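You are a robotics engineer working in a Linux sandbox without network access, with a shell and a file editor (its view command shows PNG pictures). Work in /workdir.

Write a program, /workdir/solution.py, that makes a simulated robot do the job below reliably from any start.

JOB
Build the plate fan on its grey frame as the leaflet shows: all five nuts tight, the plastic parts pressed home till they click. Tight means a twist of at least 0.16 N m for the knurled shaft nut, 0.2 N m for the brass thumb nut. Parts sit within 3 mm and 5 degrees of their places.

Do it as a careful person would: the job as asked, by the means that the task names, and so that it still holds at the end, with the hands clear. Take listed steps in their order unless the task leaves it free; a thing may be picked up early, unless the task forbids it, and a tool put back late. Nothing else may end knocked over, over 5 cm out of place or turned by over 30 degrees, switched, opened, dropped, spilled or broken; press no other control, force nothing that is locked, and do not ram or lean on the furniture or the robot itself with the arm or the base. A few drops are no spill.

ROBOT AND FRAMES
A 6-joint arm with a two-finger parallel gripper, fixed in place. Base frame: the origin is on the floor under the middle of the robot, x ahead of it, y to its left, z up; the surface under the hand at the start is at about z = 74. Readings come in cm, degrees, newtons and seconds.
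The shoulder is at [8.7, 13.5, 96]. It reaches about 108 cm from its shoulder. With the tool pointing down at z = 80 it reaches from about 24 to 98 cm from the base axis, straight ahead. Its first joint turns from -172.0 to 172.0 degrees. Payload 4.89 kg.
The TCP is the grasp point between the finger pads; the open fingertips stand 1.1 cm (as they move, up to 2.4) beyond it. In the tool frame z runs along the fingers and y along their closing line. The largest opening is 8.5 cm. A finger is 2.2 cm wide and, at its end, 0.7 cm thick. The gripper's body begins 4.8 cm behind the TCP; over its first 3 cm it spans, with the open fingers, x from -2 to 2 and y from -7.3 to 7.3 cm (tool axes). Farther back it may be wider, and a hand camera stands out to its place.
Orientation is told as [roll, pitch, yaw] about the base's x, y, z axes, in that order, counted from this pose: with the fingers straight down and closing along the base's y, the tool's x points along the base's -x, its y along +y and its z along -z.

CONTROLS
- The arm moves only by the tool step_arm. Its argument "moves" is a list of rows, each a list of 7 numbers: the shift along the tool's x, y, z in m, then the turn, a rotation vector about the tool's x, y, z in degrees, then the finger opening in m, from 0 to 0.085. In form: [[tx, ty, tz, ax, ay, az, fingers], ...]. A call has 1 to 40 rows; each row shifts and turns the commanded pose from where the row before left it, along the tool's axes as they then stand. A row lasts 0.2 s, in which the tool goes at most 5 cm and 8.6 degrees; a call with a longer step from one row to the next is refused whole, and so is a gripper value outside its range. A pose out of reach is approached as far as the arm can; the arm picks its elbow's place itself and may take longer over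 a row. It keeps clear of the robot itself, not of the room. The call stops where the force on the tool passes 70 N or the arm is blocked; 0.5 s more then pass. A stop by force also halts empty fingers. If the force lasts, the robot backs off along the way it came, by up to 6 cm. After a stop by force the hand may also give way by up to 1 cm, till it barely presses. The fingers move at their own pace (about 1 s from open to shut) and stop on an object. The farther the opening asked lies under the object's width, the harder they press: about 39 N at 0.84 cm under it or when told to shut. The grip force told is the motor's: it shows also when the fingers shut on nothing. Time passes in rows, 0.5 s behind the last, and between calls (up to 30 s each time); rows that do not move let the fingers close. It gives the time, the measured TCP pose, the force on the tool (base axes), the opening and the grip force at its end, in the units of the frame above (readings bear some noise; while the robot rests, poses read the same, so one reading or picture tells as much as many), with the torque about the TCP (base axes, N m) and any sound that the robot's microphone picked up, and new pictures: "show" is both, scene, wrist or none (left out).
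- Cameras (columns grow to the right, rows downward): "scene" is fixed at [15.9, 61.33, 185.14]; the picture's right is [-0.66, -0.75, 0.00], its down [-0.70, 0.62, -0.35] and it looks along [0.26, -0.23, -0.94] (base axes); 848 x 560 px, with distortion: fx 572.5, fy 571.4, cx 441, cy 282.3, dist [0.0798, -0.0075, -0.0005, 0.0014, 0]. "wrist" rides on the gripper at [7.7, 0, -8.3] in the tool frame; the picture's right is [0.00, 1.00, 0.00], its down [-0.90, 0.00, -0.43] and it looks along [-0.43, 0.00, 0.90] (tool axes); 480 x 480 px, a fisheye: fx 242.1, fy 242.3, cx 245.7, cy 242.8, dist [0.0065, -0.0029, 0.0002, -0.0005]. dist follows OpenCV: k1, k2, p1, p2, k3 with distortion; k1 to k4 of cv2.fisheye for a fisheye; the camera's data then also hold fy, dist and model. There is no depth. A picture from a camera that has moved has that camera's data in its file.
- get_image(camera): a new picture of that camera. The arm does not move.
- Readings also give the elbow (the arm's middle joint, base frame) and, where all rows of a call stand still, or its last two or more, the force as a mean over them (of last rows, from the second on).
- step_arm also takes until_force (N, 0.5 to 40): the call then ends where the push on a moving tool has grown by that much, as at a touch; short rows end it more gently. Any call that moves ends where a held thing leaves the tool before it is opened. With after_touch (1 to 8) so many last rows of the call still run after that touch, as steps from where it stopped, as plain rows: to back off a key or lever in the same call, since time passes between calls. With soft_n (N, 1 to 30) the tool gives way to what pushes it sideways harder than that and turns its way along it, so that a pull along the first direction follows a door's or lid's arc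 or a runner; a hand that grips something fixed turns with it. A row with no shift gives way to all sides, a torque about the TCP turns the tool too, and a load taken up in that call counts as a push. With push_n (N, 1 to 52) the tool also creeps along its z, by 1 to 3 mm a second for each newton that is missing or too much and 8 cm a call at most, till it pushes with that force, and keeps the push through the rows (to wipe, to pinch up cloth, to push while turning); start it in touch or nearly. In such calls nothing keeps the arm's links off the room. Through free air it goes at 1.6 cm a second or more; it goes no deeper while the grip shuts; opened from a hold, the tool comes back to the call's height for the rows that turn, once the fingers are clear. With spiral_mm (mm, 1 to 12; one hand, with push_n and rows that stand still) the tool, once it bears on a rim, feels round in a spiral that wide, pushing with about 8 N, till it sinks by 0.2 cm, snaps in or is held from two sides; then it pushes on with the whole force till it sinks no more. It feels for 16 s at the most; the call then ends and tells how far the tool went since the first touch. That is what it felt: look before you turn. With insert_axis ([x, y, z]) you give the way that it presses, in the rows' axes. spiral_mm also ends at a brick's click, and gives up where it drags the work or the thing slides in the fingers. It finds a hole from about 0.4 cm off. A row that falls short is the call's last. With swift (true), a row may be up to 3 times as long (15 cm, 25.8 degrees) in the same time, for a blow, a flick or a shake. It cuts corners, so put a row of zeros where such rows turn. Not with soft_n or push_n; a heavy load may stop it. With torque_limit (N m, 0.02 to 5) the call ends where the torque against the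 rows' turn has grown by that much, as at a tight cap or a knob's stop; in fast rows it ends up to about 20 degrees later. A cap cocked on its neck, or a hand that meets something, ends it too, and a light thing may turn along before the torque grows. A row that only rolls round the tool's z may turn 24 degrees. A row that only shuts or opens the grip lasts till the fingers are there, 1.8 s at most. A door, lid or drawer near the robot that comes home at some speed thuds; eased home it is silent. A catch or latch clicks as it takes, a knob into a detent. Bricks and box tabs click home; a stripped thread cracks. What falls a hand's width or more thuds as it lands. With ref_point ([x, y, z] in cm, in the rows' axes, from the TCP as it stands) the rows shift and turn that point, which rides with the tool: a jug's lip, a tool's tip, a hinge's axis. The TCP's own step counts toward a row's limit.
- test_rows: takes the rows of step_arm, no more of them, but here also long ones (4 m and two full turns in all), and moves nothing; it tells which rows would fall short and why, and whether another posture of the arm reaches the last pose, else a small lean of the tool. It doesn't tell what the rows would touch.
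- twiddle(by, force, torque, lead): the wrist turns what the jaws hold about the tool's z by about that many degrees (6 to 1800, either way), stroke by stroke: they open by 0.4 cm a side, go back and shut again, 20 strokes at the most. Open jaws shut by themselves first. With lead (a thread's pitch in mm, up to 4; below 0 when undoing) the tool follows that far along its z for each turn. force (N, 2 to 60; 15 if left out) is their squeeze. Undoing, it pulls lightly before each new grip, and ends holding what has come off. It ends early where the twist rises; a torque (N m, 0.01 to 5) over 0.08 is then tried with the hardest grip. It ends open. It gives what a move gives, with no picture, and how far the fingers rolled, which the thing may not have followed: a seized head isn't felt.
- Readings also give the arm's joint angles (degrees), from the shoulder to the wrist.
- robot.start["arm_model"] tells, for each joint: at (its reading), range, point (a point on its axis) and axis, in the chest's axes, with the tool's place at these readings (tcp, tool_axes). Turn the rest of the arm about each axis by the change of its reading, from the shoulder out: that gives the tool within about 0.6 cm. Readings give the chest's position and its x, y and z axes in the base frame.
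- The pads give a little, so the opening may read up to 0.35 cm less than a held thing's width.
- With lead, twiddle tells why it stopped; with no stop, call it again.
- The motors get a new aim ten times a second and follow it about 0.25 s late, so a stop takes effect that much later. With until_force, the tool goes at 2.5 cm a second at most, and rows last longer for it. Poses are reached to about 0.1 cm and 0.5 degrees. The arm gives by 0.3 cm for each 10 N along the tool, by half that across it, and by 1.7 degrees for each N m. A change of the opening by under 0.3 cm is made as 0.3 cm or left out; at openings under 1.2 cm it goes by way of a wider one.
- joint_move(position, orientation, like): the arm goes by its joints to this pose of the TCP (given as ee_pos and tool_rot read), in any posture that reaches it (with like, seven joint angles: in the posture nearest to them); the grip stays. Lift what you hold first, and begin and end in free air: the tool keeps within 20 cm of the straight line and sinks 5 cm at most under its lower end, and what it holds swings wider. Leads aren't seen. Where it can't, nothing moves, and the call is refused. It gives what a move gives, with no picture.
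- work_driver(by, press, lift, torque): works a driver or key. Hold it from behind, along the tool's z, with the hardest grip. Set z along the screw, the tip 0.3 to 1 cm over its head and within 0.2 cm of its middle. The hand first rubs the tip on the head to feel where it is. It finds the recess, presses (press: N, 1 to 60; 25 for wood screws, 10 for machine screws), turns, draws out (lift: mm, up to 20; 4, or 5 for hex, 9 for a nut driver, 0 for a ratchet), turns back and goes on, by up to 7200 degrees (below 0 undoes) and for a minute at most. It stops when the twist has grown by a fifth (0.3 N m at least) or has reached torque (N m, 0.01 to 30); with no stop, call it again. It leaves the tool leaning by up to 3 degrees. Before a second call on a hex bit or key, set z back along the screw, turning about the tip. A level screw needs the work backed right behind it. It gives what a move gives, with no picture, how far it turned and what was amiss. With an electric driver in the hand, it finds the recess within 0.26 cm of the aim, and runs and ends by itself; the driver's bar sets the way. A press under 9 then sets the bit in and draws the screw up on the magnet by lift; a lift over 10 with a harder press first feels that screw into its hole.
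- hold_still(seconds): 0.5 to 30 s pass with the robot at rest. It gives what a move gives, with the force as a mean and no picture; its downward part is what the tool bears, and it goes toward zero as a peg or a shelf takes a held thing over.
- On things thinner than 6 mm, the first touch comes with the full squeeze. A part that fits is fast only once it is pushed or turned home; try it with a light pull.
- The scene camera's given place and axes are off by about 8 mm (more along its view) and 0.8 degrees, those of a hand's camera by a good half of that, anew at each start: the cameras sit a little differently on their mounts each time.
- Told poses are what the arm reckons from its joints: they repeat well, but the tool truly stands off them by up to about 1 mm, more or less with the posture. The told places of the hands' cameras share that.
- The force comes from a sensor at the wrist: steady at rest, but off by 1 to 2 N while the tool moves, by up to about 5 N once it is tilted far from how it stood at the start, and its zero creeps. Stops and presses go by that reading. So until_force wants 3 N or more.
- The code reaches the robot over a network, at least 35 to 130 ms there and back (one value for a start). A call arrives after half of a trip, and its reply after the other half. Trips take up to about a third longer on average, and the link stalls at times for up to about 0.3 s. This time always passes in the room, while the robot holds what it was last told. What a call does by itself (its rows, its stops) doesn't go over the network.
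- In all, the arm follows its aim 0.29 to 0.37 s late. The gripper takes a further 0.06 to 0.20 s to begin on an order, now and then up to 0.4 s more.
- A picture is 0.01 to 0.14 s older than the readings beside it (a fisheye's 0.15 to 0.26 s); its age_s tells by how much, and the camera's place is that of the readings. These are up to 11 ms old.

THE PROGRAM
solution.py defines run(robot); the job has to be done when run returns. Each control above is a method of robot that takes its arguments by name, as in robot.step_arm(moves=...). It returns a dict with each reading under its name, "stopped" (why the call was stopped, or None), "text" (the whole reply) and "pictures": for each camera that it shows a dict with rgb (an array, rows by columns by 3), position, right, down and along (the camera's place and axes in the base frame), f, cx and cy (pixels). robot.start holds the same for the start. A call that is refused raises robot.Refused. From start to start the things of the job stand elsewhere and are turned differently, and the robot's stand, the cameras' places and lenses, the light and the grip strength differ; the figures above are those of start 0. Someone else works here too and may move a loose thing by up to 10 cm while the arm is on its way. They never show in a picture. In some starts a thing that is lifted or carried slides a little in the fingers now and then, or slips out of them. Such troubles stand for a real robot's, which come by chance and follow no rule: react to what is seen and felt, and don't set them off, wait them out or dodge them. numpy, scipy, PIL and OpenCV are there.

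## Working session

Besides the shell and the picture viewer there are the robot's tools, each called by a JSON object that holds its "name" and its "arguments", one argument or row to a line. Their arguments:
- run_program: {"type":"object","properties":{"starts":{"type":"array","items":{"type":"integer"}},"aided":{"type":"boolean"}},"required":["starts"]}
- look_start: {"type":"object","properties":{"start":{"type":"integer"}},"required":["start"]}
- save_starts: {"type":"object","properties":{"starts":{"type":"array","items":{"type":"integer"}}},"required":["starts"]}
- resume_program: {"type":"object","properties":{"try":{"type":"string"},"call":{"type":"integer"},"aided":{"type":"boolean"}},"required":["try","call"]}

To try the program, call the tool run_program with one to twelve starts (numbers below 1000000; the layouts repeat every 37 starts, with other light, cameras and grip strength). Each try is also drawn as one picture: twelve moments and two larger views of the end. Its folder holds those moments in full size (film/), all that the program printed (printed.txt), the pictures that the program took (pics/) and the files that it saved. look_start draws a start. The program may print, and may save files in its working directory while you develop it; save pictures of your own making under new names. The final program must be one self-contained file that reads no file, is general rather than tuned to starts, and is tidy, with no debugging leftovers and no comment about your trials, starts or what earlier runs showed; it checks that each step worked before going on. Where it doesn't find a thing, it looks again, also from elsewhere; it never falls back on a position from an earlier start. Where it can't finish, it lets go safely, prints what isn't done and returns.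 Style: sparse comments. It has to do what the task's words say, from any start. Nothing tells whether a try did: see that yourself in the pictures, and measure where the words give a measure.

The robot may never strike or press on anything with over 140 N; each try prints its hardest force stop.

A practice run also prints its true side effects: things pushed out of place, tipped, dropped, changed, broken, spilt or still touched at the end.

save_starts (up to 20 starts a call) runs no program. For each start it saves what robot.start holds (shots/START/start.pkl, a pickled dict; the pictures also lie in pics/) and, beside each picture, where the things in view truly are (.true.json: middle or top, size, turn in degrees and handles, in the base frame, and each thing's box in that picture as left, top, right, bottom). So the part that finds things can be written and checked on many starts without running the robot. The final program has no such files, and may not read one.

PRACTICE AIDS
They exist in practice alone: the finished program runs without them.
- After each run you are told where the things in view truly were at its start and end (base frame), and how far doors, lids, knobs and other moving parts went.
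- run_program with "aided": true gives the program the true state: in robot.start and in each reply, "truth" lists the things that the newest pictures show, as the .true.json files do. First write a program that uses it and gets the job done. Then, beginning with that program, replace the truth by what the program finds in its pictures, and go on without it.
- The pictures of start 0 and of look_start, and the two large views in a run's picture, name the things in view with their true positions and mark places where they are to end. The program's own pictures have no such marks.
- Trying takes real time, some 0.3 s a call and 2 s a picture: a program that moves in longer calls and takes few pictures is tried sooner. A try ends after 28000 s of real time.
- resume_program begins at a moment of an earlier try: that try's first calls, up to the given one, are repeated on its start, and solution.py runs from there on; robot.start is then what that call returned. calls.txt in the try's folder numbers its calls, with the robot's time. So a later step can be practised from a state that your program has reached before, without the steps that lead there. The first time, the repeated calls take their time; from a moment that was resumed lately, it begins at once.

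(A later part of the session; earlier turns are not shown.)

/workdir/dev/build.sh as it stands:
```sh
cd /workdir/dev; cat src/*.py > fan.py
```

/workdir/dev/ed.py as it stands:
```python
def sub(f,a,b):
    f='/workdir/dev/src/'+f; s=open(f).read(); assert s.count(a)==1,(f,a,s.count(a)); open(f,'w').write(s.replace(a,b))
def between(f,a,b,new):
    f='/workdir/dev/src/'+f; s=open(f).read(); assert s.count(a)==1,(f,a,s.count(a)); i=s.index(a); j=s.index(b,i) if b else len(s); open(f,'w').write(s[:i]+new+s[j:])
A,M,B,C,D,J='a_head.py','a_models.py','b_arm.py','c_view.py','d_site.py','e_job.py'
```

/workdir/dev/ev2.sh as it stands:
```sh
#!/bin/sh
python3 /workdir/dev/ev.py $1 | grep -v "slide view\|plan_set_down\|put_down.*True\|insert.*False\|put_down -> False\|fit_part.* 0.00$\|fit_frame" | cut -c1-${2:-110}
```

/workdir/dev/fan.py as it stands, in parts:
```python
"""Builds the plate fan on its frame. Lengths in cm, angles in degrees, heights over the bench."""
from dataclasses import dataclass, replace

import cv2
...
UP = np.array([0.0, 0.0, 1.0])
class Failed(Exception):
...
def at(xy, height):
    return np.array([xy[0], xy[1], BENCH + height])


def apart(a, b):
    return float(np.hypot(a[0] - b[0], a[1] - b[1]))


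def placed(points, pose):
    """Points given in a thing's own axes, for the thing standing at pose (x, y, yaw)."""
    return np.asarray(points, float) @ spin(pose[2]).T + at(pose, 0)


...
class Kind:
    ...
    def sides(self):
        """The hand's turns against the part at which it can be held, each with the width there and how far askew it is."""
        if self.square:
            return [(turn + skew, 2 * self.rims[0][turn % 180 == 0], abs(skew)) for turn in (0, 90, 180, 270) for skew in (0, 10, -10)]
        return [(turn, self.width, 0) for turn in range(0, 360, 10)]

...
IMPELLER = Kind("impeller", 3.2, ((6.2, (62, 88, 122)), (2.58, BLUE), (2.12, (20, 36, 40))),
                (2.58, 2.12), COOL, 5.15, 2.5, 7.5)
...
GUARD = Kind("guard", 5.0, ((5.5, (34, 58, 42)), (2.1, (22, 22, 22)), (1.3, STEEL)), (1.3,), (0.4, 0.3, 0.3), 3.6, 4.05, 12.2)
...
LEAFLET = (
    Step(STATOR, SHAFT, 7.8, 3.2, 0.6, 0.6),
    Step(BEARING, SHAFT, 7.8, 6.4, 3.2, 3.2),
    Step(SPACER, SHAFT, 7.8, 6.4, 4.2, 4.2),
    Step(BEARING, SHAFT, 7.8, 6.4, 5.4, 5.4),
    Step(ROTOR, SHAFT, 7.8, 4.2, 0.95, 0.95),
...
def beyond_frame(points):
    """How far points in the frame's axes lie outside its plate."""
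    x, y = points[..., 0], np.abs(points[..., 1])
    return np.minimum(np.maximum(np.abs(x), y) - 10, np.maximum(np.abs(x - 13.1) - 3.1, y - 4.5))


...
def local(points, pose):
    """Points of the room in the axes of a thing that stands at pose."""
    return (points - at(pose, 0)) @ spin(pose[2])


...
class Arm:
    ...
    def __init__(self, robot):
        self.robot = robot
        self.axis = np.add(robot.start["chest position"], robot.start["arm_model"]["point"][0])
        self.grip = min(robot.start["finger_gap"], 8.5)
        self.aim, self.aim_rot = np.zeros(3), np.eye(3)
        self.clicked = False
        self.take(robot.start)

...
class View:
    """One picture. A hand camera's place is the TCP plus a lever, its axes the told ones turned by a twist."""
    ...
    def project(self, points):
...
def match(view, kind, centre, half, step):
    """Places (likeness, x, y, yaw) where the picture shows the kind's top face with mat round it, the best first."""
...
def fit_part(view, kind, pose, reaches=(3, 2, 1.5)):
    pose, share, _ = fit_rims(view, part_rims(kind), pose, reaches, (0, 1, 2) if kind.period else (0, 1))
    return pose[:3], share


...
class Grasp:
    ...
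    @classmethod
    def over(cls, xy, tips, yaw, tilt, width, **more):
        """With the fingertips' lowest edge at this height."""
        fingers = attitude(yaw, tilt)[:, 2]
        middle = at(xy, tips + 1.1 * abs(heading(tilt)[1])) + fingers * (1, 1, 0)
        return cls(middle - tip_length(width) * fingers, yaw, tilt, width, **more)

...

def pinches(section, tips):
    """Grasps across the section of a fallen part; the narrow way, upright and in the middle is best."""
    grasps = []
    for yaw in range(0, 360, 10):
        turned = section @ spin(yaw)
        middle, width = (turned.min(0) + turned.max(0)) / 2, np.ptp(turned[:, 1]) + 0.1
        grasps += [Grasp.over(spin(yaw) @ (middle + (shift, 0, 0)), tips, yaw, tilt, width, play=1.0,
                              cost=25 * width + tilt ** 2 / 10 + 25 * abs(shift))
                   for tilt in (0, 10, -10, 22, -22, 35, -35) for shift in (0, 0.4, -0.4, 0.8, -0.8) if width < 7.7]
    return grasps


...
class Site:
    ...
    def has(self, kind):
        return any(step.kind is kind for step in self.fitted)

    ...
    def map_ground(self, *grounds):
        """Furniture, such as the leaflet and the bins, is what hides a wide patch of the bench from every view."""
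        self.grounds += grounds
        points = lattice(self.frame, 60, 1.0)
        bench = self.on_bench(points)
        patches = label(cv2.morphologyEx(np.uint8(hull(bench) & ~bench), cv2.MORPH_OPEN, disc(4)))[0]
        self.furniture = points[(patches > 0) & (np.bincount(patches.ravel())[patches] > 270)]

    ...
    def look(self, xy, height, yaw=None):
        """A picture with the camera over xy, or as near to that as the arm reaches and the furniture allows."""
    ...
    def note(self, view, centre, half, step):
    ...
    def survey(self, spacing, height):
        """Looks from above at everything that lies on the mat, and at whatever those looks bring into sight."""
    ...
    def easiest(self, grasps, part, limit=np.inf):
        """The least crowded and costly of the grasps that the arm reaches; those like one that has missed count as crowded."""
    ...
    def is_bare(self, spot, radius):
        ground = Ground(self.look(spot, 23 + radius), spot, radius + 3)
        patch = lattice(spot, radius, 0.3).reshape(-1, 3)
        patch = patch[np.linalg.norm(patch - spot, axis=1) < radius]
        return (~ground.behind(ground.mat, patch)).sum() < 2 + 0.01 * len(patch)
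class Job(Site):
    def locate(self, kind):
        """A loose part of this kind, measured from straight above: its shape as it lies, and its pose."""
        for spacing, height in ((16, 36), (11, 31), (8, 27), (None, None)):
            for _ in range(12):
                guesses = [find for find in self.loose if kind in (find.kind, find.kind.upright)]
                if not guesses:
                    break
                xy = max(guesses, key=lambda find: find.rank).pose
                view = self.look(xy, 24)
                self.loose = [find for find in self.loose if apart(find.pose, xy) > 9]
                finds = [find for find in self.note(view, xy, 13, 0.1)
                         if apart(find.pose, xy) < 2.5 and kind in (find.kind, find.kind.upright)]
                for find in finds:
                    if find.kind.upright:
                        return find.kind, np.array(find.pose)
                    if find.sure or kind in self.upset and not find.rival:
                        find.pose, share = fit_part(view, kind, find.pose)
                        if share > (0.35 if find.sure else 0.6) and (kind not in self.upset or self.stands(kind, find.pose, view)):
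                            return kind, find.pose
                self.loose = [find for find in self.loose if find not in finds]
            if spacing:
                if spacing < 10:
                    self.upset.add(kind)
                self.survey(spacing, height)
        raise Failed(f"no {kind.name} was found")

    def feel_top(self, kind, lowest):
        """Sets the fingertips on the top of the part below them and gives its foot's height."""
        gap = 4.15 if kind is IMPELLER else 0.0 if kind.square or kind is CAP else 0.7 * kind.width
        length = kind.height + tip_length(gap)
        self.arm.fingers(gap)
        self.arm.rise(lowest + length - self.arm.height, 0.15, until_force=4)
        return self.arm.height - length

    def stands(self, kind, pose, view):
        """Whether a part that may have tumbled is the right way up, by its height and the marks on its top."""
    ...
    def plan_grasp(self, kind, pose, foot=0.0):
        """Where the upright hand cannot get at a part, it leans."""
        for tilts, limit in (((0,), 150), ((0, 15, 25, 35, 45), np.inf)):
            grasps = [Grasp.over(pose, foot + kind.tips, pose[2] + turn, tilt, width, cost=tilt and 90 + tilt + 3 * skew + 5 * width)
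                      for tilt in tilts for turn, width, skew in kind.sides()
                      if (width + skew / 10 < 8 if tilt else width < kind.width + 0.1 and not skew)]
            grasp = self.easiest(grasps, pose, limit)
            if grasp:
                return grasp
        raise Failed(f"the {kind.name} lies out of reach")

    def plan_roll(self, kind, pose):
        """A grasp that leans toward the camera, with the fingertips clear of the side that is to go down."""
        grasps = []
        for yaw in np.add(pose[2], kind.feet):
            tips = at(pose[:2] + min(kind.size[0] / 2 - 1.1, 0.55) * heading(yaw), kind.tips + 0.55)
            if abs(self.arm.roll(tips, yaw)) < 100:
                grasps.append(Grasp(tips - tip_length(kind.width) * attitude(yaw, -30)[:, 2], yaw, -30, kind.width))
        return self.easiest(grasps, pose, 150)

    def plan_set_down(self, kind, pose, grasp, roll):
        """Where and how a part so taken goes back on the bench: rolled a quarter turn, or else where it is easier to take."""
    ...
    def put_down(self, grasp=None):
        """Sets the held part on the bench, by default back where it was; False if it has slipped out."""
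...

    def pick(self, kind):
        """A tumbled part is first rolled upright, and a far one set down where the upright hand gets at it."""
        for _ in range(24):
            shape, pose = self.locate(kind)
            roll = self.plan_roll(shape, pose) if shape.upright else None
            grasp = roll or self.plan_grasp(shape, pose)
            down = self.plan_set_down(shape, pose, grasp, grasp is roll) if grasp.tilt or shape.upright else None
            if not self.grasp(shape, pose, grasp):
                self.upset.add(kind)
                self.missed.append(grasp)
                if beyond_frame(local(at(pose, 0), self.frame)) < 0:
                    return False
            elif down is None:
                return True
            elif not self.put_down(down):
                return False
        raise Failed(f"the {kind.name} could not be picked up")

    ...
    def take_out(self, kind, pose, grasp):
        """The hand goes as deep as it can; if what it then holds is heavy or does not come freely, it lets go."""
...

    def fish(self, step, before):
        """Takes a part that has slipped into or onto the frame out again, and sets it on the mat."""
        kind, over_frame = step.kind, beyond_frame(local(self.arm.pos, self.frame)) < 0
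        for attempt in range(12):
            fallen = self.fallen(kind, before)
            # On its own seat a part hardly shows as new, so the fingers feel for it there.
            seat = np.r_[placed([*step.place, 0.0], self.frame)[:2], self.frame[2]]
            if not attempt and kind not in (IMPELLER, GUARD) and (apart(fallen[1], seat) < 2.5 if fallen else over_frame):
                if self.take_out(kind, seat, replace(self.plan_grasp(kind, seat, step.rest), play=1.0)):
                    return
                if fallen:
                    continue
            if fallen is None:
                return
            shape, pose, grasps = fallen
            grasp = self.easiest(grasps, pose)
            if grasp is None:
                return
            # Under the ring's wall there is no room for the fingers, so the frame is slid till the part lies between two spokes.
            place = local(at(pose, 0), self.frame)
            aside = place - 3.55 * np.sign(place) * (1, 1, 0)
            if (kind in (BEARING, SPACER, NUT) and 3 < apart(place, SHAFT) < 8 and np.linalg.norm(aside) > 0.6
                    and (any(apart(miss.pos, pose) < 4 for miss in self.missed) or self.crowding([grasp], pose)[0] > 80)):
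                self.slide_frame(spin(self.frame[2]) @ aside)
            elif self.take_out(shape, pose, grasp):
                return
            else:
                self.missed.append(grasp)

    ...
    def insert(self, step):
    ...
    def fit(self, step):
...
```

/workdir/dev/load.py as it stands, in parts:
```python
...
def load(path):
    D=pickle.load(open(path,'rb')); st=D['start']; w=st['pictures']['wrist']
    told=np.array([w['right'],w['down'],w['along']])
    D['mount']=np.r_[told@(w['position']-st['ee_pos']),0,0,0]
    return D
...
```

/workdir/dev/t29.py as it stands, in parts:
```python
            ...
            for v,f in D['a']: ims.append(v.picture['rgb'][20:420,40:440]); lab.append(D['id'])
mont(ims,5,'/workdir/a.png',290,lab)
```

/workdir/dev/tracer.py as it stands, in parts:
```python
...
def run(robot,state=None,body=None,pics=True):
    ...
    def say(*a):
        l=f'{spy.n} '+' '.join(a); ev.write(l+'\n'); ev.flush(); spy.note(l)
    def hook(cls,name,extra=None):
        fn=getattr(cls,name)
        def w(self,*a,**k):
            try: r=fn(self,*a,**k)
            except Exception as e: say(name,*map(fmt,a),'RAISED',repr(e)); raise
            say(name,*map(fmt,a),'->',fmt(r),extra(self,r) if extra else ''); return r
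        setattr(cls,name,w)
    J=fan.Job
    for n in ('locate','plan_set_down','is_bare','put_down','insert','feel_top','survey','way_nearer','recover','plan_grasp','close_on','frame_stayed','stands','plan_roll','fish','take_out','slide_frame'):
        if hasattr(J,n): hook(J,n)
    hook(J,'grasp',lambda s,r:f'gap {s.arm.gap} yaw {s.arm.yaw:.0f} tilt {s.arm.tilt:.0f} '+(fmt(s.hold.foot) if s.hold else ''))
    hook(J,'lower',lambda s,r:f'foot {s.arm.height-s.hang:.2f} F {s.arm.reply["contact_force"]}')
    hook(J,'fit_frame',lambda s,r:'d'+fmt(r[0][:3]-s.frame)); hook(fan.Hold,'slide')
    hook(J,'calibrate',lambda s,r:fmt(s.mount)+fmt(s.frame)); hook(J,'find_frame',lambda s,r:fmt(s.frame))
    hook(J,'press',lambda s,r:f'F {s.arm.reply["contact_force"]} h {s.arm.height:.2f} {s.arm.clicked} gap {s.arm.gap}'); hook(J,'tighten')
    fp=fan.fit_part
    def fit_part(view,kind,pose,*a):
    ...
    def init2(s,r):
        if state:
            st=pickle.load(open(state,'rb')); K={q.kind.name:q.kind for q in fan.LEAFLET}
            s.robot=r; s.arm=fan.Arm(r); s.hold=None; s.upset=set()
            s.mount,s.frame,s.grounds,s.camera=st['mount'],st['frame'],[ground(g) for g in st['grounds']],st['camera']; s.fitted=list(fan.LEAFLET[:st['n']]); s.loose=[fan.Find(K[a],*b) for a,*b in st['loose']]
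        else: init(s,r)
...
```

```bash
cd /workdir/runs; awk '$1>=902 && $1<=1100' 033_start268/events.txt | grep -v fit_frame | cut -c1-170 | head -50; grep -n -i "snap\|click" 033_start268/log.txt | tail -5 | cut -c1-250; awk '$1>=915 && $1<=931' 033_start268/log.txt | cut -c1-220
```

```text
902 DROP cover (13.00 0.03 16.98)
903 put_down -> False 
914 FALLEN cover -> (12.40 -0.70)cover~(7.00 5.20)4.45 tips 4.5 truth ((12.80 -0.50 2.60 4))
915 plan_grasp cover (71.04 42.68 269.14) 0.55 -> G((71.04 42.60 4.03) 269.14 15 7.80) 
918 is_bare (69.24 28.68 74.00) 5.80 -> True 
918 plan_set_down cover (71.04 42.68 269.14) G((71.04 42.68 3.24) 269.14 0.00 7.80) False -> G((69.24 28.68 3.24) 13.35 0.00 7.80) 
930 FISH shut G((71.04 42.60 4.03) 269.14 15 7.80) rel yaw 0 cost 144 crowd 1 above 1.5 gap 6.59 False
930 take_out cover (71.04 42.68 269.14) G((71.04 42.60 4.03) 269.14 15 7.80) -> False 
942 FALLEN cover -> (12.60 -0.70)cover~(7.00 5.20)4.45 tips 4.5 truth ((12.80 -0.50 2.60 4))
945 plan_roll cover~(7.00 5.20)4.45 (69.23 28.71 162.51) -> G((68.78 28.85 3.10) 342.51 -30 5.20) 
947 is_bare (69.23 28.71 74.00) 5.36 -> True 
947 plan_set_down cover~(7.00 5.20)4.45 (70.34 43.12 179.13) G((70.34 43.12 2.34) 90 0.00 7.15) False -> G((69.23 28.71 2.34) 73.38 0.00 7.15) 
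955 FISH shut G((70.34 43.11 5.76) 90 0 7.15) rel yaw -179 cost 179 crowd 0 above 0.1 gap 1.12 False
955 take_out cover~(7.00 5.20)4.45 (70.34 43.12 179.13) G((70.34 43.11 5.76) 90 0 7.15) -> False 
966 FALLEN cover -> (12.50 -0.70)cover~(7.00 5.00)4.63 tips 4.5 truth ((12.80 -0.50 2.60 4))
969 plan_roll cover~(7.00 5.00)4.63 (61.90 30.66 192.80) -> G((61.43 30.55 3.22) 372.80 -30 5.00) 
971 is_bare (61.90 30.66 74.00) 5.30 -> True 
971 plan_set_down cover~(7.00 5.00)4.63 (68.36 43.23 176.10) G((68.36 43.23 2.87) 0 0.00 5.41) False -> G((61.90 30.66 2.87) 16.70 0.00 5.41) 
978 FISH shut G((68.40 43.21 6.20) 0 0 5.41) rel yaw 94 cost 135 crowd 75 above 0.5 gap 1.16 False
978 take_out cover~(7.00 5.00)4.63 (68.36 43.23 176.10) G((68.40 43.21 6.20) 0 0 5.41) -> False 
989 FALLEN cover -> (12.50 -0.50)cover~(7.00 5.00)4.63 tips 4.5 truth ((12.80 -0.50 2.60 4))
992 plan_roll cover~(7.00 5.00)4.63 (61.91 30.68 192.71) -> G((61.43 30.57 3.22) 372.71 -30 5.00) 
995 is_bare (61.91 30.68 74.00) 5.30 -> True 
995 plan_set_down cover~(7.00 5.00)4.63 (68.54 43.24 176.00) G((68.54 43.24 2.90) 0 0.00 5.27) False -> G((61.91 30.68 2.90) 16.71 0.00 5.27) 
1005 FISH shut G((68.25 43.14 6.39) 0 -10 5.27) rel yaw 94 cost 142 crowd 49 above 0.0 gap 5.57 True
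1011 take_out cover~(7.00 5.00)4.63 (68.54 43.24 176.00) G((68.25 43.14 6.39) 0 -10 5.27) -> False 
1023 FALLEN cover -> (12.50 -0.10)cover~(7.00 4.60)5.04 tips 4.5 truth ((12.80 -0.00 2.50 0))
1026 plan_roll cover~(7.00 4.60)5.04 (64.92 29.66 191.10) -> G((64.40 29.56 3.48) 371.10 -30 4.60) 
1028 is_bare (64.92 29.66 74.00) 5.19 -> True 
1028 plan_set_down cover~(7.00 4.60)5.04 (68.95 43.20 176.01) G((68.95 43.20 3.14) 0 0.00 5.06) False -> G((64.92 29.66 3.14) 15.09 0.00 5.06) 
1036 FISH shut G((68.52 43.20 6.53) 0 -22 5.06) rel yaw 94 cost 175 crowd 25 above -0.0 gap 1.92 False
1036 take_out cover~(7.00 4.60)5.04 (68.95 43.20 176.01) G((68.52 43.20 6.53) 0 -22 5.06) -> False 
1048 FALLEN cover -> (12.30 -0.10)cover~(7.00 5.00)4.63 tips 4.5 truth ((12.80 0.00 2.50 0))
1051 plan_roll cover~(7.00 5.00)4.63 (61.93 30.90 163.07) -> G((61.46 31.04 3.22) 343.07 -30 5.00) 
1053 is_bare (61.93 30.90 74.00) 5.30 -> True 
1053 plan_set_down cover~(7.00 5.00)4.63 (69.01 43.63 176.17) G((69.01 43.63 2.43) 90 0.00 7.12) False -> G((61.93 30.90 2.43) 76.90 0.00 7.12) 
1061 FISH shut G((68.90 43.49 5.94) 90 -10 7.12) rel yaw -176 cost 188 crowd 20 above -0.1 gap 1.2 False
1061 take_out cover~(7.00 5.00)4.63 (69.01 43.63 176.17) G((68.90 43.49 5.94) 90 -10 7.12) -> False 
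1074 FALLEN cover -> (12.30 -0.10)cover~(5.40 6.60)4.55 tips 4.5 truth ((12.90 -0.00 2.40 0))
1077 plan_roll cover~(5.40 6.60)4.55 (64.35 30.06 37.86) -> G((64.11 29.87 2.86) 37.86 -30 6.60) 
1080 is_bare (64.35 30.06 74.00) 5.26 -> True 
1080 plan_set_down cover~(5.40 6.60)4.55 (67.60 43.88 82.30) G((67.60 43.88 2.25) 60 0.00 7.57) False -> G((64.35 30.06 2.25) 15.56 0.00 7.57) 
1088 FISH shut G((67.56 43.58 5.62) 60 0 7.57) rel yaw 158 cost 189 crowd 23 above -0.0 gap 1.16 False
1088 take_out cover~(5.40 6.60)4.55 (67.60 43.88 82.30) G((67.56 43.58 5.62) 60 0 7.57) -> False 
777:565 step 5 {'push_n': 24} p[71.32, 55.8, 8.86] r[0.0, -0.3, -0.5] F[-4.1, -1.0, 22.5] M[-0.38, 0.09, 0.0] g4.31/4.8 | joints allow a turn about the tool's z of: [140.0, -200.0] | heard: snap
892:648 step 1  p[71.31, 55.71, 8.99] r[0.0, 0.2, -0.9] F[-1.0, 0.3, 1.0] M[-0.04, -0.09, 0.0] g6.19/0.1 | joints allow a turn about the tool's z of: [140.0, -200.0] | heard: snap
1067:777 step 5 {'push_n': 20} p[69.26, 42.79, 5.44] r[0.1, -0.2, 89.2] F[-5.5, -2.0, 18.4] M[-0.11, 0.0, -0.09] g0.0/27.7 | joints allow a turn about the tool's z of: [240.0, -110.0] | heard: snap
1187:865 step 5 {'push_n': 20} p[72.88, 42.71, 5.84] r[-0.1, 0.0, 89.0] F[-5.3, -2.3, 18.2] M[-0.13, 0.08, 0.01] g0.0/27.8 | joints allow a turn about the tool's z of: [240.0, -110.0] | heard: snap
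1462:1060 step 1  p[68.92, 43.46, 6.76] r[0.1, -9.8, 89.7] F[-0.1, -1.6, 12.2] M[-0.19, 0.01, -0.04] g1.2/2.5 | joints allow a turn about the tool's z of: [240.0, -100.0] | heard: snap
915 test 30 
916 test 13 
917 step 15  p[76.73, 30.4, 20.31] r[0.2, 0.2, 13.4] F[0.0, -0.6, 0.1] M[0.08, 0.02, 0.01] g6.33/0.1 | joints allow a turn about the tool's z of: [170.0, -170.0]
918 get_  {'camera': 'wrist'}
919 step 1  p[76.74, 30.4, 20.32] r[0.2, 0.1, 13.4] F[-0.3, -0.7, 0.4] M[0.08, 0.03, 0.0] g8.51/0.1 | joints allow a turn about the tool's z of: [170.0, -170.0]
920 step 19  p[71.16, 42.6, 20.89] r[-0.1, 15.1, -90.8] F[-0.1, 0.3, 0.0] M[-0.03, 0.01, -0.01] g8.51/0.1 | joints allow a turn about the tool's z of: [60.0, -280.0]
921 step 4  p[71.16, 42.6, 20.89] r[-0.1, 15.1, -90.8] F[-1.5, -0.1, 0.0] M[0.02, -0.18, -0.04] g8.51/0.0 | joints allow a turn about the tool's z of: [60.0, -280.0]
922 step 4  p[71.04, 42.63, 20.94] r[-0.1, 15.1, -90.8] F[-0.5, -0.7, -0.3] M[0.1, -0.06, -0.01] g8.51/0.0 | joints allow a turn about the tool's z of: [60.0, -280.0]
923 step 4  p[71.08, 42.62, 20.97] r[-0.1, 15.1, -90.8] F[-0.2, 0.4, 0.2] M[-0.07, -0.01, 0.0] g8.51/0.0 | joints allow a turn about the tool's z of: [60.0, -280.0]
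924 step 4  p[71.08, 42.57, 20.97] r[-0.1, 15.1, -90.8] F[-1.3, -0.5, 1.0] M[0.03, -0.18, -0.04] g8.51/0.1 | joints allow a turn about the tool's z of: [60.0, -280.0]
925 step 4  p[70.99, 42.57, 21.01] r[-0.1, 15.1, -90.8] F[-0.7, 0.1, 0.3] M[-0.03, -0.09, -0.02] g8.51/0.0 | joints allow a turn about the tool's z of: [60.0, -280.0]
926 step 40 {'until_force': 6} p[71.0, 42.49, 7.35] r[-0.1, 15.2, -90.8] F[0.3, -0.7, 0.4] M[0.07, 0.07, 0.02] g8.51/0.1 | joints allow a turn about the tool's z of: [60.0, -280.0]
927 step 5 {'until_force': 6} p[71.02, 42.51, 5.68] r[-0.1, 15.1, -90.8] F[-1.1, 0.3, 0.3] M[-0.06, -0.15, -0.04] g8.51/0.1 | joints allow a turn about the tool's z of: [60.0, -280.0]
928 step 17 {'until_force': 5} p[71.0, 42.51, 5.51] r[-0.3, 15.1, -90.8] F[-0.6, -0.1, 1.8] M[0.01, -0.04, -0.03] g8.51/0.3 | joints allow a turn about the tool's z of: [60.0, -280.0] | stopped in row 7: the force on the
929 step 1  p[71.17, 42.44, 6.17] r[-0.5, 15.1, -90.9] F[1.2, -0.4, 11.0] M[-0.06, 0.31, -0.03] g6.59/10.7 | joints allow a turn about the tool's z of: [60.0, -280.0]
930 step 1  p[71.19, 42.45, 6.28] r[-0.9, 15.0, -91.0] F[-0.6, 0.3, 0.4] M[0.01, -0.08, -0.05] g8.51/0.1 | joints allow a turn about the tool's z of: [60.0, -280.0]
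931 step 7  p[70.92, 42.52, 15.21] r[0.0, 15.0, -90.8] F[-1.6, 0.0, -0.3] M[0.02, -0.21, -0.08] g8.51/0.0 | joints allow a turn about the tool's z of: [60.0, -280.0]
```

```bash
cd /workdir/runs; awk '$1>=419' 033_start269/events.txt | grep -v fit_frame | cut -c1-170 | head -30; ls 033_start269 033_start269/pics | head -40; ls 033_start269/pics | tail -50 | tr '\n' ' '
```

```text
419 DROP shaft nut (0.17 -0.15 11.09)
420 put_down -> False 
430 FALLEN shaft nut -> None truth ()
430 fish shaft nut@(0.0, 0.0) view -> None 
459 survey 16 36 -> None 
496 survey 11 31 -> None 
557 survey 8 27 -> None 
557 locate shaft nut RAISED Failed('no shaft nut was found')
557 END Failed('no shaft nut was found') 
033_start269:
calls.txt
events.txt
fall317.pkl
fall430.pkl
film
film.png
log.txt
pics
printed.txt
solution.py
state117.pkl
state226.pkl
state272.pkl
state388.pkl
state78.pkl

033_start269/pics:
000_scene.json
000_scene.png
000_wrist.json
000_wrist.png
001_scene.json
001_scene.png
003_wrist.json
003_wrist.png
006_wrist.json
006_wrist.png
008_wrist.json
008_wrist.png
011_wrist.json
011_wrist.png
013_wrist.json
013_wrist.png
016_wrist.json
016_wrist.png
018_wrist.json
018_wrist.png
021_wrist.json
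021_wrist.png
555_scene.json 555_scene.png 557_wrist.json 557_wrist.png 560_wrist.json 560_wrist.png 563_wrist.json 563_wrist.png 566_wrist.json 566_wrist.png 568_wrist.json 568_wrist.png 571_wrist.json 571_wrist.png 574_wrist.json 574_wrist.png 576_wrist.json 576_wrist.png 578_wrist.json 578_wrist.png 580_wrist.json 580_wrist.png 582_wrist.json 582_wrist.png 584_wrist.json 584_wrist.png 586_wrist.json 586_wrist.png 588_wrist.json 588_wrist.png 591_wrist.json 591_wrist.png 593_wrist.json 593_wrist.png 595_wrist.json 595_wrist.png 597_wrist.json 597_wrist.png 599_wrist.json 599_wrist.png 602_wrist.json 602_wrist.png 604_wrist.json 604_wrist.png 606_wrist.json 606_wrist.png 608_wrist.json 608_wrist.png 611_wrist.json 611_wrist.png 
```

```bash
cd /workdir/runs/033_start269; cat > /tmp/crop.py <<'E'
import sys,glob,json,numpy as np,cv2
sys.path.insert(0,'/workdir/dev')
from fan import *
P=np.array(eval(sys.argv[1])); lo=int(sys.argv[2]); out=[]
for f in sorted(glob.glob('pics/*_wrist.json'),key=lambda f:int(f.split('/')[1].split('_')[0])):
    n=int(f.split('/')[1].split('_')[0])
    if n<lo: continue
    j=json.load(open(f)); d=np.hypot(*(np.array(j['position'])-P)[:2])
    out.append((d,n,f,j))
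tiles=[]
for d,n,f,j in sorted(out,key=lambda t:t[0])[:6]:
    j['rgb']=cv2.imread(f.replace('json','png'))[...,::-1]; v=View(j); c=v.project(P).astype(int)
    im=np.pad(j['rgb'],((90,90),(90,90),(0,0)))[c[1]:c[1]+180,c[0]:c[0]+180]; im=cv2.resize(im,None,fx=2,fy=2,interpolation=cv2.INTER_CUBIC).copy(); cv2.putText(im,f'{n} d{d:.0f}',(5,20),0,.6,(255,255,0),2); tiles.append(im)
cv2.imwrite('/workdir/a.png',np.vstack([np.hstack(tiles[:3]),np.hstack(tiles[3:6])])[...,::-1])
E
python3 /tmp/crop.py "[56.6,15.4,75.1]" 425; grep -h plan_grasp.cover ../033*/events.txt | grep "0.55 ->" | cut -c1-120
```

```text
1085 plan_grasp cover (57.83 49.64 315.03) 0.55 -> G((57.89 49.57 4.03) 315.03 15 7.80) 
898 plan_grasp cover (71.24 32.19 358.65) 0.55 -> G((71.33 32.18 4.03) 358.65 15 7.80) 
972 plan_grasp cover (71.24 32.19 358.70) 0.55 -> G((71.33 32.19 4.03) 358.70 15 7.80) 
915 plan_grasp cover (71.04 42.68 269.14) 0.55 -> G((71.04 42.60 4.03) 269.14 15 7.80) 
675 plan_grasp cover (65.67 38.84 269.16) 0.55 -> G((65.67 38.75 4.03) 269.16 15 7.80) 
787 plan_grasp cover (54.40 29.73 269.82) 0.55 -> G((54.40 29.64 4.03) 269.82 15 7.80) 
1162 plan_grasp cover (54.61 23.95 268.86) 0.55 -> G((54.61 23.86 4.03) 268.86 15 7.80) 
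```

View /workdir/a.png

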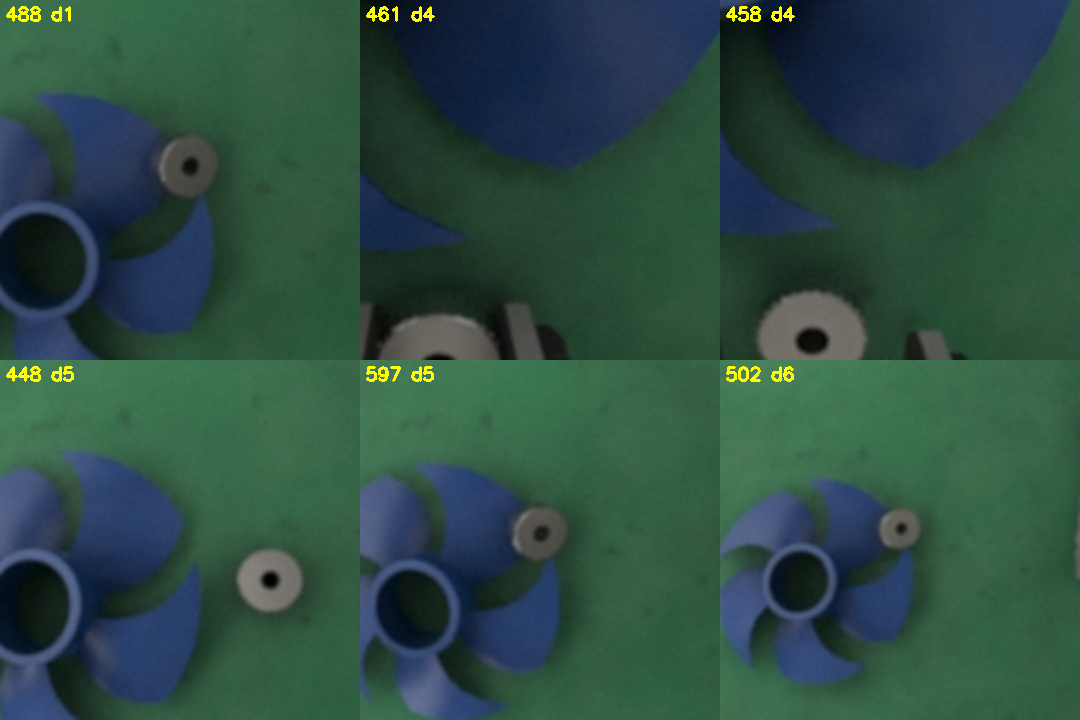

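```bash
cd /workdir/dev; cp -r src src_v7; cat > e11.py <<'E'
from ed import *
sub(A,"from dataclasses import dataclass, replace\n","from dataclasses import dataclass\n")
sub(C,"def pinches(section, tips):",'''def grasps_of(kind, pose, foot, tilts=(0,), play=1.6):
    """Grasps of a standing part; the upright hand takes it the narrow way, and squarely."""
    return [Grasp.over(pose, foot + kind.tips, pose[2] + turn, tilt, width, play=play, cost=tilt and 90 + tilt + 3 * skew + 5 * width)
            for tilt in tilts for turn, width, skew in kind.sides()
            if (width + skew / 10 < 8 if tilt else width < kind.width + 0.1 and not skew)]


def pinches(section, tips):''')
between(J,"        for tilts, limit in (((0,), 150)","    def plan_roll",'''        grasp = (self.easiest(grasps_of(kind, pose, foot), pose, 150)
                 or self.easiest(grasps_of(kind, pose, foot, (0, 15, 25, 35, 45)), pose))
        if grasp is None:
            raise Failed(f"the {kind.name} lies out of reach")
        return grasp

''')
between(J,"    def fish(self, step, before):","            shape, pose, grasps = fallen\n",'''    def take_off_seat(self, step):
        pose = np.r_[placed([*step.place, 0.0], self.frame)[:2], self.frame[2]]
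        grasp = self.easiest(grasps_of(step.kind, pose, step.rest, play=1.1), pose)
        return grasp is not None and self.take_out(step.kind, pose, grasp)

    def fish(self, step, before):
        """Takes a part that has slipped into or onto the frame out again, and sets it on the mat."""
        kind, over_frame = step.kind, beyond_frame(local(self.arm.pos, self.frame)) < 0
        for attempt in range(14):
            fallen = self.fallen(kind, before)
            # On its own seat a part hardly shows as new, so the fingers feel for it there.
            seated = apart(local(at(fallen[1], 0), self.frame), step.place) < 2.5 if fallen else over_frame
            if seated and attempt % 3 == 0 and kind not in (IMPELLER, GUARD):
                if self.take_off_seat(step) or fallen is None:
                    return
                continue
            if fallen is None:
                return
''')
between(J,"    def locate(self, kind):","    def feel_top",'''    def confirm(self, kind):
        """A noted part of this kind, measured from straight above: its shape as it lies, and its pose."""
        for _ in range(12):
            guesses = [find for find in self.loose if kind in (find.kind, find.kind.upright)]
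            if not guesses:
                break
            xy = max(guesses, key=lambda find: find.rank).pose
            view = self.look(xy, 24)
            self.loose = [find for find in self.loose if apart(find.pose, xy) > 9]
            finds = [find for find in self.note(view, xy, 13, 0.1)
                     if apart(find.pose, xy) < 2.5 and kind in (find.kind, find.kind.upright)]
            for find in finds:
                if find.kind.upright:
                    return find.kind, np.array(find.pose)
                if find.sure or kind in self.upset and not find.rival:
                    find.pose, share = fit_part(view, kind, find.pose)
                    if share > (0.35 if find.sure else 0.6) and (kind not in self.upset or self.stands(kind, find.pose, view)):
                        return kind, find.pose
            self.loose = [find for find in self.loose if find not in finds]
        return None

    def locate(self, kind):
        """The search gets ever closer; last it looks where the impeller and the guard lay, which may hide a part."""
        searches = [(16, 36, None), (11, 31, None), (8, 27, None)]
        searches += [(11, 31, wide) for wide in (IMPELLER, GUARD) if wide.bulk > kind.bulk and not self.has(wide)]
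        found = self.confirm(kind)
        while searches and not found:
            spacing, height, wide = searches.pop(0)
            if spacing < 10:
                self.upset.add(kind)
            if wide:
                self.set_aside(wide)
            self.survey(spacing, height)
            found = self.confirm(kind)
        if not found:
            raise Failed(f"no {kind.name} was found")
        return found

''')
sub(J,"    def pick(self, kind):",'''    def set_aside(self, kind):
        shape, pose = self.locate(kind)
        grasp = self.plan_grasp(shape, pose)
        down = self.plan_set_down(shape, pose, grasp, False)
        if self.grasp(shape, pose, grasp):
            self.put_down(down)

    def pick(self, kind):''')
E
python3 e11.py; sh build.sh; python3 -m pyflakes fan.py 2>&1 | head; python3 - <<'E'
s=open('/workdir/dev/tracer.py').read()
s=s.replace("s.hold=None; s.upset=set()","s.hold=None; s.upset=set(); s.missed=[]; s.furniture=np.empty((0,3))").replace("'slide_frame'):","'slide_frame','set_aside','take_off_seat'):")
open('/workdir/dev/tracer.py','w').write(s)
E
cat > ../solution.py <<'E'
import sys
sys.path.insert(0,'/workdir/dev')
import tracer,fan
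def body(job,say):
    try:
        job.map_ground(); job.loose=[f for f in job.loose if f.kind is not fan.NUT]; job.upset.add(fan.NUT)
        job.fit(fan.LEAFLET[5]); job.fit(fan.LEAFLET[6])
    except Exception as e:
        import traceback; say('END',repr(e),traceback.format_exc())
def run(robot):
    tracer.run(robot,state='/workdir/runs/033_start269/state388.pkl',body=body,pics=False)
E
grep -n "" ../runs/033_start269/calls.txt | sed -n '445,475p' | cut -c1-120
```

```text
python3.13: No module named pyflakes
445:445 994.9 s get_image
446:446 1004.7 s step_arm
447:447 1004.7 s get_image
448:448 1015.2 s step_arm
449:449 1015.3 s get_image
450:450 1025.8 s step_arm
451:451 1025.8 s get_image
452:452 1036.5 s step_arm
453:453 1036.6 s get_image
454:454 1045.0 s step_arm
455:455 1045.0 s get_image
456:456 1054.6 s step_arm
457:457 1054.6 s get_image
458:458 1060.5 s step_arm
459:459 1060.5 s get_image
460:460 1070.4 s step_arm
461:461 1070.5 s get_image
462:462 1082.5 s step_arm
463:463 1082.6 s get_image
464:464 1089.0 s get_image
465:465 1091.6 s step_arm
466:466 1091.7 s get_image
467:467 1102.1 s step_arm
468:468 1102.1 s get_image
469:469 1113.2 s step_arm
470:470 1113.2 s get_image
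471:471 1124.4 s step_arm
472:472 1124.5 s get_image
473:473 1131.2 s step_arm
474:474 1131.3 s get_image
475:475 1141.4 s step_arm
```

{"name": "resume_program", "arguments": {
  "try": "033_start269",
  "call": 446,
  "aided": true
}}

```text
start 269: the program ran to its end; ended at 2135 s after 319 calls; force stops 0; side effects: none; picture: runs/034_start269/film.png
truly, at the start (base frame, cm): plate fan frame middle [51.5, 37.4, 79.5], turned 2.0 degrees; small stator middle [47.8, 17.2, 75.2], turned 174.0 degrees; sealed bearing middle [46.3, 55.3, 74.5], turned -134.0 degrees; sealed bearing middle [37.5, 60.8, 74.5], turned 69.0 degrees; brass spacer middle [37.7, 73.8, 74.6], turned 55.0 degrees; small rotor middle [39.0, -5.2, 76.9], turned -169.0 degrees; guard sleeve middle [45.9, 83.7, 75.8], turned -74.0 degrees; guard sleeve middle [51.4, 76.4, 75.8], turned -15.0 degrees; guard sleeve middle [44.6, 65.4, 75.8], turned 146.0 degrees; guard sleeve middle [34.5, 87.0, 75.8], turned 153.0 degrees; small wire guard middle [67.1, 66.1, 76.5], turned 32.0 degrees; knurled shaft nut middle [58.9, 19.8, 74.8], turned -11.0 degrees; blue impeller middle [60.5, 9.4, 75.6], turned -90.0 degrees; white nose cap middle [48.9, -9.2, 75.0], turned 69.0 degrees; terminal block middle [59.5, -8.0, 75.1], turned -89.0 degrees; small capacitor middle [51.1, 62.9, 75.3], turned -32.0 degrees
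truly, at the end (base frame, cm): plate fan frame middle [51.4, 37.4, 79.5], turned 2.0 degrees; small rotor middle [48.3, 37.3, 77.8], turned -51.0 degrees; guard sleeve middle [45.9, 83.7, 75.8], turned -74.0 degrees; guard sleeve middle [51.4, 76.4, 75.8], turned -15.0 degrees; guard sleeve middle [44.6, 65.4, 75.8], turned 146.0 degrees; guard sleeve middle [34.5, 87.0, 75.8], turned 153.0 degrees; small wire guard middle [67.1, 66.1, 76.5], turned 32.0 degrees; knurled shaft nut middle [48.3, 37.3, 81.2], turned -27.0 degrees; blue impeller middle [48.3, 37.2, 79.1], turned -122.0 degrees; white nose cap middle [48.9, -9.2, 75.0], turned 69.0 degrees; terminal block middle [59.5, -8.0, 75.1], turned -89.0 degrees; small capacitor middle [51.1, 62.9, 75.3], turned -32.0 degrees; terminal cover middle [76.7, -10.3, 75.9], turned 27.0 degrees; brass thumb nut middle [34.9, 49.9, 74.8], turned 26.0 degrees; brass thumb nut middle [48.0, 71.0, 74.8], turned -94.0 degrees; brass thumb nut middle [34.6, 30.1, 74.8], turned 126.0 degrees
real 1212s
```

```bash
cd /workdir/runs; grep -v "fit_frame\|fit_part" 034_start269/events.txt | cut -c1-150
```

```text
34 survey 16 36 -> None 
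71 survey 11 31 -> None 
133 survey 8 27 -> None 
135 locate impeller -> (impeller (60.75 9.49 0.00)) 
136 plan_grasp impeller (60.75 9.49 0.00) -> G((60.75 9.49 4.55) 0.00 0 5.15) 
140 is_bare (64.35 -21.70 74.00) 8.50 -> True 
140 plan_set_down impeller (60.75 9.49 0.00) G((60.75 9.49 4.55) 0.00 0 5.15) False -> G((64.35 -21.70 4.55) -77.73 0 5.15) 
148 close_on impeller G((60.75 9.49 4.55) 0.00 0 5.15) -> True 
150 grasp impeller (60.75 9.49 0.00) G((60.75 9.49 4.55) 0.00 0 5.15) -> True gap 5.15 yaw -0 tilt 0 (-0.01 -0.00 4.60)
157 put_down G((64.35 -21.70 4.55) -77.73 0 5.15) -> True 
157 set_aside impeller -> None 
196 survey 11 31 -> None 
199 plan_grasp shaft nut (56.41 14.53 0.00) -> G((56.41 14.53 2.66) 0.00 0 2.70) 
208 feel_top shaft nut -0.50 -> -0.01 
208 stands shaft nut (56.41 14.53 0.00) view -> True 
208 locate shaft nut -> (shaft nut (56.41 14.53 0.00)) 
209 plan_grasp shaft nut (56.41 14.53 0.00) -> G((56.41 14.53 2.66) 0.00 0 2.70) 
218 close_on shaft nut G((56.41 14.53 2.66) 0.00 0 2.70) -> True 
220 grasp shaft nut (56.41 14.53 0.00) G((56.41 14.53 2.66) 0.00 0 2.70) -> True gap 2.71 yaw 0 tilt 0 (0.03 -0.00 2.67)
227 slide view -> 0 
227 frame_stayed view (0.00 0.00) -> True 
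229 lower shaft nut@(0.0, 0.0) -> True foot 7.23 F [-0.7, -0.5, 5.1]
229 insert shaft nut@(0.0, 0.0) -> True 
235 feel_top shaft nut 6.05 -> 6.45 
235 tighten shaft nut@(0.0, 0.0) -> None 
236 DONE shaft nut@(0.0, 0.0) real 1051s cpu 297s
251 stands impeller (64.39 -21.67 0.00) view -> True 
251 locate impeller -> (impeller (64.39 -21.67 0.00)) 
252 plan_grasp impeller (64.39 -21.67 0.00) -> G((64.39 -21.67 4.55) 320.00 0 5.15) 
259 close_on impeller G((64.39 -21.67 4.55) 320.00 0 5.15) -> True 
261 grasp impeller (64.39 -21.67 0.00) G((64.39 -21.67 4.55) 320.00 0 5.15) -> True gap 5.21 yaw -40 tilt -0 (0.04 0.00 4.54)
267 slide view -> 5 
267 insert impeller@(0.0, 0.0) -> False 
274 put_down -> True 
278 stands impeller (64.19 -21.70 0.00) view -> True 
278 locate impeller -> (impeller (64.19 -21.70 0.00)) 
279 plan_grasp impeller (64.19 -21.70 0.00) -> G((64.19 -21.70 4.55) 320.00 0 5.15) 
289 close_on impeller G((64.19 -21.70 4.55) 320.00 0 5.15) -> True 
291 grasp impeller (64.19 -21.70 0.00) G((64.19 -21.70 4.55) 320.00 0 5.15) -> True gap 5.21 yaw -40 tilt -0 (0.00 0.00 4.47)
296 slide view -> 0 
296 frame_stayed view (0.00 0.00) -> True 
304 lower impeller@(0.0, 0.0) -> True foot 3.69 F [-1.4, -0.8, 5.5]
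304 insert impeller@(0.0, 0.0) -> True 
312 feel_top impeller 3.05 -> 3.65 
317 press impeller@(0.0, 0.0) -> None F [-4.3, -1.2, 24.2] h 8.89 True gap 4.36
319 DONE impeller@(0.0, 0.0) real 1212s cpu 313s
```

```bash
cd /workdir/dev; cp -r src src_v8; sh build.sh; python3 - <<'E'
import ast,re,collections
s=open('fan.py').read(); t=ast.parse(s)
words=collections.Counter(re.findall(r'[A-Za-z_]\w*',s))
defs=[n.name for n in ast.walk(t) if isinstance(n,(ast.FunctionDef,ast.ClassDef))]+[a.name for n in ast.walk(t) if isinstance(n,(ast.Import,ast.ImportFrom)) for a in n.names if not a.asname]
defs+=[n.id for n in ast.walk(t) if isinstance(n,ast.Name) and isinstance(n.ctx,ast.Store)]+[n.attr for n in ast.walk(t) if isinstance(n,ast.Attribute) and isinstance(n.ctx,ast.Store)]
print('once:',sorted({d for d in defs if words[d]<2}))
for f in ast.walk(t):
    if isinstance(f,ast.FunctionDef):
        st={n.id for n in ast.walk(f) if isinstance(n,ast.Name) and isinstance(n.ctx,ast.Store)}|{a.arg for a in f.args.args}
        ld={n.id for n in ast.walk(f) if isinstance(n,ast.Name) and isinstance(n.ctx,ast.Load)}
        u=st-ld-{'_','self'}
        if u: print(f.name,u)
L=s.split('\n'); print(len(L),max(map(len,L)),sum(len(l)>130 for l in L))
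for i,l in enumerate(L):
    if re.match(r'(class|def|@) ?',l) and not L[i-1].startswith('@') and (L[i-1] or L[i-2] or not L[i-3]): print('spacing',i,l)
print([l.strip() for l in L if re.search(r'open\(|pickle|truth|print\(',l)])
print('\n'.join(l.strip()[l.strip().index('#'):] for l in L if '#' in l))
E
```

```text
once: []
1621 135 6
spacing 1213 class Job(Site):
['print(f"The hand could not be drawn back: {trouble}")', 'print(f"Stopped: {trouble}. Not fitted: {left}.")', 'print("The fan is built.")']
# the frame and the parts all stand lower than this
# height of the face that the camera measures
# (half size, colour) from the outside in; a half size is a radius or (along, across)
# half sizes of the face's outer and inner edge
# colour direction in which the face differs from what lies round it
# between the fingers
# height of the fingertips when they hold it
# radius of all of it
# how far it rises over that face
# for a part that has tumbled, its kind when it stands,
# and the directions in which its foot may point
# The frame's own axes: the origin under the shaft, x toward the terminal box.
# heights of the part's foot: just over what it goes onto,
# where the close fit begins,
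# where it comes to rest,
# and when it is pressed or screwed home
# mm
# N m
# things sink this deep between the fitted blades
# A low side that faces the camera would blur into the edge above it.
# by how much another kind fits that place better
# against a frame that has moved, all that lies round it seems new
# On its own seat a part hardly shows as new, so the fingers feel for it there.
# Under the ring's wall there is no room for the fingers, so the frame is slid till the part lies between two spokes.
```

```bash
cd /workdir/dev; tail -c 200 src/d_site.py | cat -A | tail -4; printf '\n\n' >> src/d_site.py; sh build.sh; sed -n 1208,1217p fan.py; awk 'length>128{print NR": "$0}' fan.py
```

```text
patch = lattice(spot, radius, 0.3).reshape(-1, 3)$
        patch = patch[np.linalg.norm(patch - spot, axis=1) < radius]$
        return (~ground.behind(ground.mat, patch)).sum() < 2 + 0.01 * len(patch)$

    def is_bare(self, spot, radius):
        ground = Ground(self.look(spot, 23 + radius), spot, radius + 3)
        patch = lattice(spot, radius, 0.3).reshape(-1, 3)
        patch = patch[np.linalg.norm(patch - spot, axis=1) < radius]
        return (~ground.behind(ground.mat, patch)).sum() < 2 + 0.01 * len(patch)


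class Job(Site):
    def confirm(self, kind):
94:             return [(turn + skew, 2 * self.rims[0][turn % 180 == 0], abs(skew)) for turn in (0, 90, 180, 270) for skew in (0, 10, -10)]
362:             if np.linalg.norm(np.diff(places, axis=0), axis=1).max() < 3.5 and np.hypot(np.diff(yaws), np.diff(tilts)).max() < 7:
497:     grid = pixels[:, None, None] + steps[:, None, None] * across[:, None, None] + np.array([[-1], [0], [1]]) * along[:, None, None]
895:     return [Grasp.over(pose, foot + kind.tips, pose[2] + turn, tilt, width, play=play, cost=tilt and 90 + tilt + 3 * skew + 5 * width)
1141:         return kept + [find for find in self.loose if find.kind.upright and all(apart(find.pose, other.pose) > 2 for other in kept)]
1171:         solid = np.vstack([(points + (heights[:, None] - down) * UP)[heights > down] for down in ((0, 2.5, 5) if leaning else (0,))])
1305:             if down and (not to_roll or self.plan_roll(kind, np.r_[spot[:2], down.yaw + turn])) and self.is_bare(spot, kind.bulk + 1):
1456:             # Under the ring's wall there is no room for the fingers, so the frame is slid till the part lies between two spokes.
```

```bash
cd /workdir/dev; python3 - <<'E'
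from ed import *
sub(M,"return [(turn + skew, 2 * self.rims[0][turn % 180 == 0], abs(skew)) for turn in (0, 90, 180, 270) for skew in (0, 10, -10)]",
"return [(turn + skew, 2 * self.rims[0][turn % 180 == 0], abs(skew))\n                    for turn in (0, 90, 180, 270) for skew in (0, 10, -10)]")
sub(B,"            if np.linalg.norm(np.diff(places, axis=0), axis=1).max() < 3.5 and np.hypot(np.diff(yaws), np.diff(tilts)).max() < 7:",
"            strides, turns = np.linalg.norm(np.diff(places, axis=0), axis=1), np.hypot(np.diff(yaws), np.diff(tilts))\n            if strides.max() < 3.5 and turns.max() < 7:")
sub(C,"    grid = pixels[:, None, None] + steps[:, None, None] * across[:, None, None] + np.array([[-1], [0], [1]]) * along[:, None, None]",
"    grid = (pixels[:, None, None] + steps[:, None, None] * across[:, None, None]\n            + np.array([[-1], [0], [1]]) * along[:, None, None])")
sub(C,"width, play=play, cost=tilt and 90 + tilt + 3 * skew + 5 * width)","width, play,\n                       cost=90 + tilt + 3 * skew + 5 * width if tilt else 0.0)")
sub(C,"def over(cls, xy, tips, yaw, tilt, width, **more):","def over(cls, xy, tips, yaw, tilt, width, play=1.6, cost=0.0):")
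sub(C,"yaw, tilt, width, **more)","yaw, tilt, width, play, cost)")
sub(D,"        return kept + [find for find in self.loose if find.kind.upright and all(apart(find.pose, other.pose) > 2 for other in kept)]",
"        tumbled = [find for find in self.loose if find.kind.upright]\n        return kept + [find for find in tumbled if all(apart(find.pose, other.pose) > 2 for other in kept)]")
sub(D,"        solid = np.vstack([(points + (heights[:, None] - down) * UP)[heights > down] for down in ((0, 2.5, 5) if leaning else (0,))])",
"        solid = np.vstack([(points + (heights[:, None] - down) * UP)[heights > down]\n                           for down in ((0, 2.5, 5) if leaning else (0,))])")
sub(J,"            if down and (not to_roll or self.plan_roll(kind, np.r_[spot[:2], down.yaw + turn])) and self.is_bare(spot, kind.bulk + 1):",
"            if (down and (not to_roll or self.plan_roll(kind, np.r_[spot[:2], down.yaw + turn]))\n                    and self.is_bare(spot, kind.bulk + 1)):")
sub(J,"# Under the ring's wall there is no room for the fingers, so the frame is slid till the part lies between two spokes.","# By the ring's wall the fingers have no room, so the frame is slid till the part lies between two spokes.")
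E
sh build.sh; python3 -c "
import fan,numpy as np
print(len(fan.grasps_of(fan.COVER,np.array([50,0,10.]),0,(0,15))),fan.grasps_of(fan.COVER,np.array([50,0,10.]),0,(0,15))[5], fan.pinches(np.random.rand(30,3),1)[3])"
cp fan.py ../solution.py; cp -r src src_v9; cp fan.py fan_v9.py; md5sum ../solution.py
```

```text
10 Grasp(pos=array([50.        ,  0.25957393, 78.11936987]), yaw=np.float64(90.0), tilt=15, width=5.4, play=1.6, cost=162.0) Grasp(pos=array([ 1.32296673,  0.48195886, 77.41993174]), yaw=0, tilt=0, width=np.float64(1.043963323596095), play=1.0, cost=np.float64(46.09908308990238))
ed49a62b7e4a439eccf606b8719fdab9  ../solution.py
```

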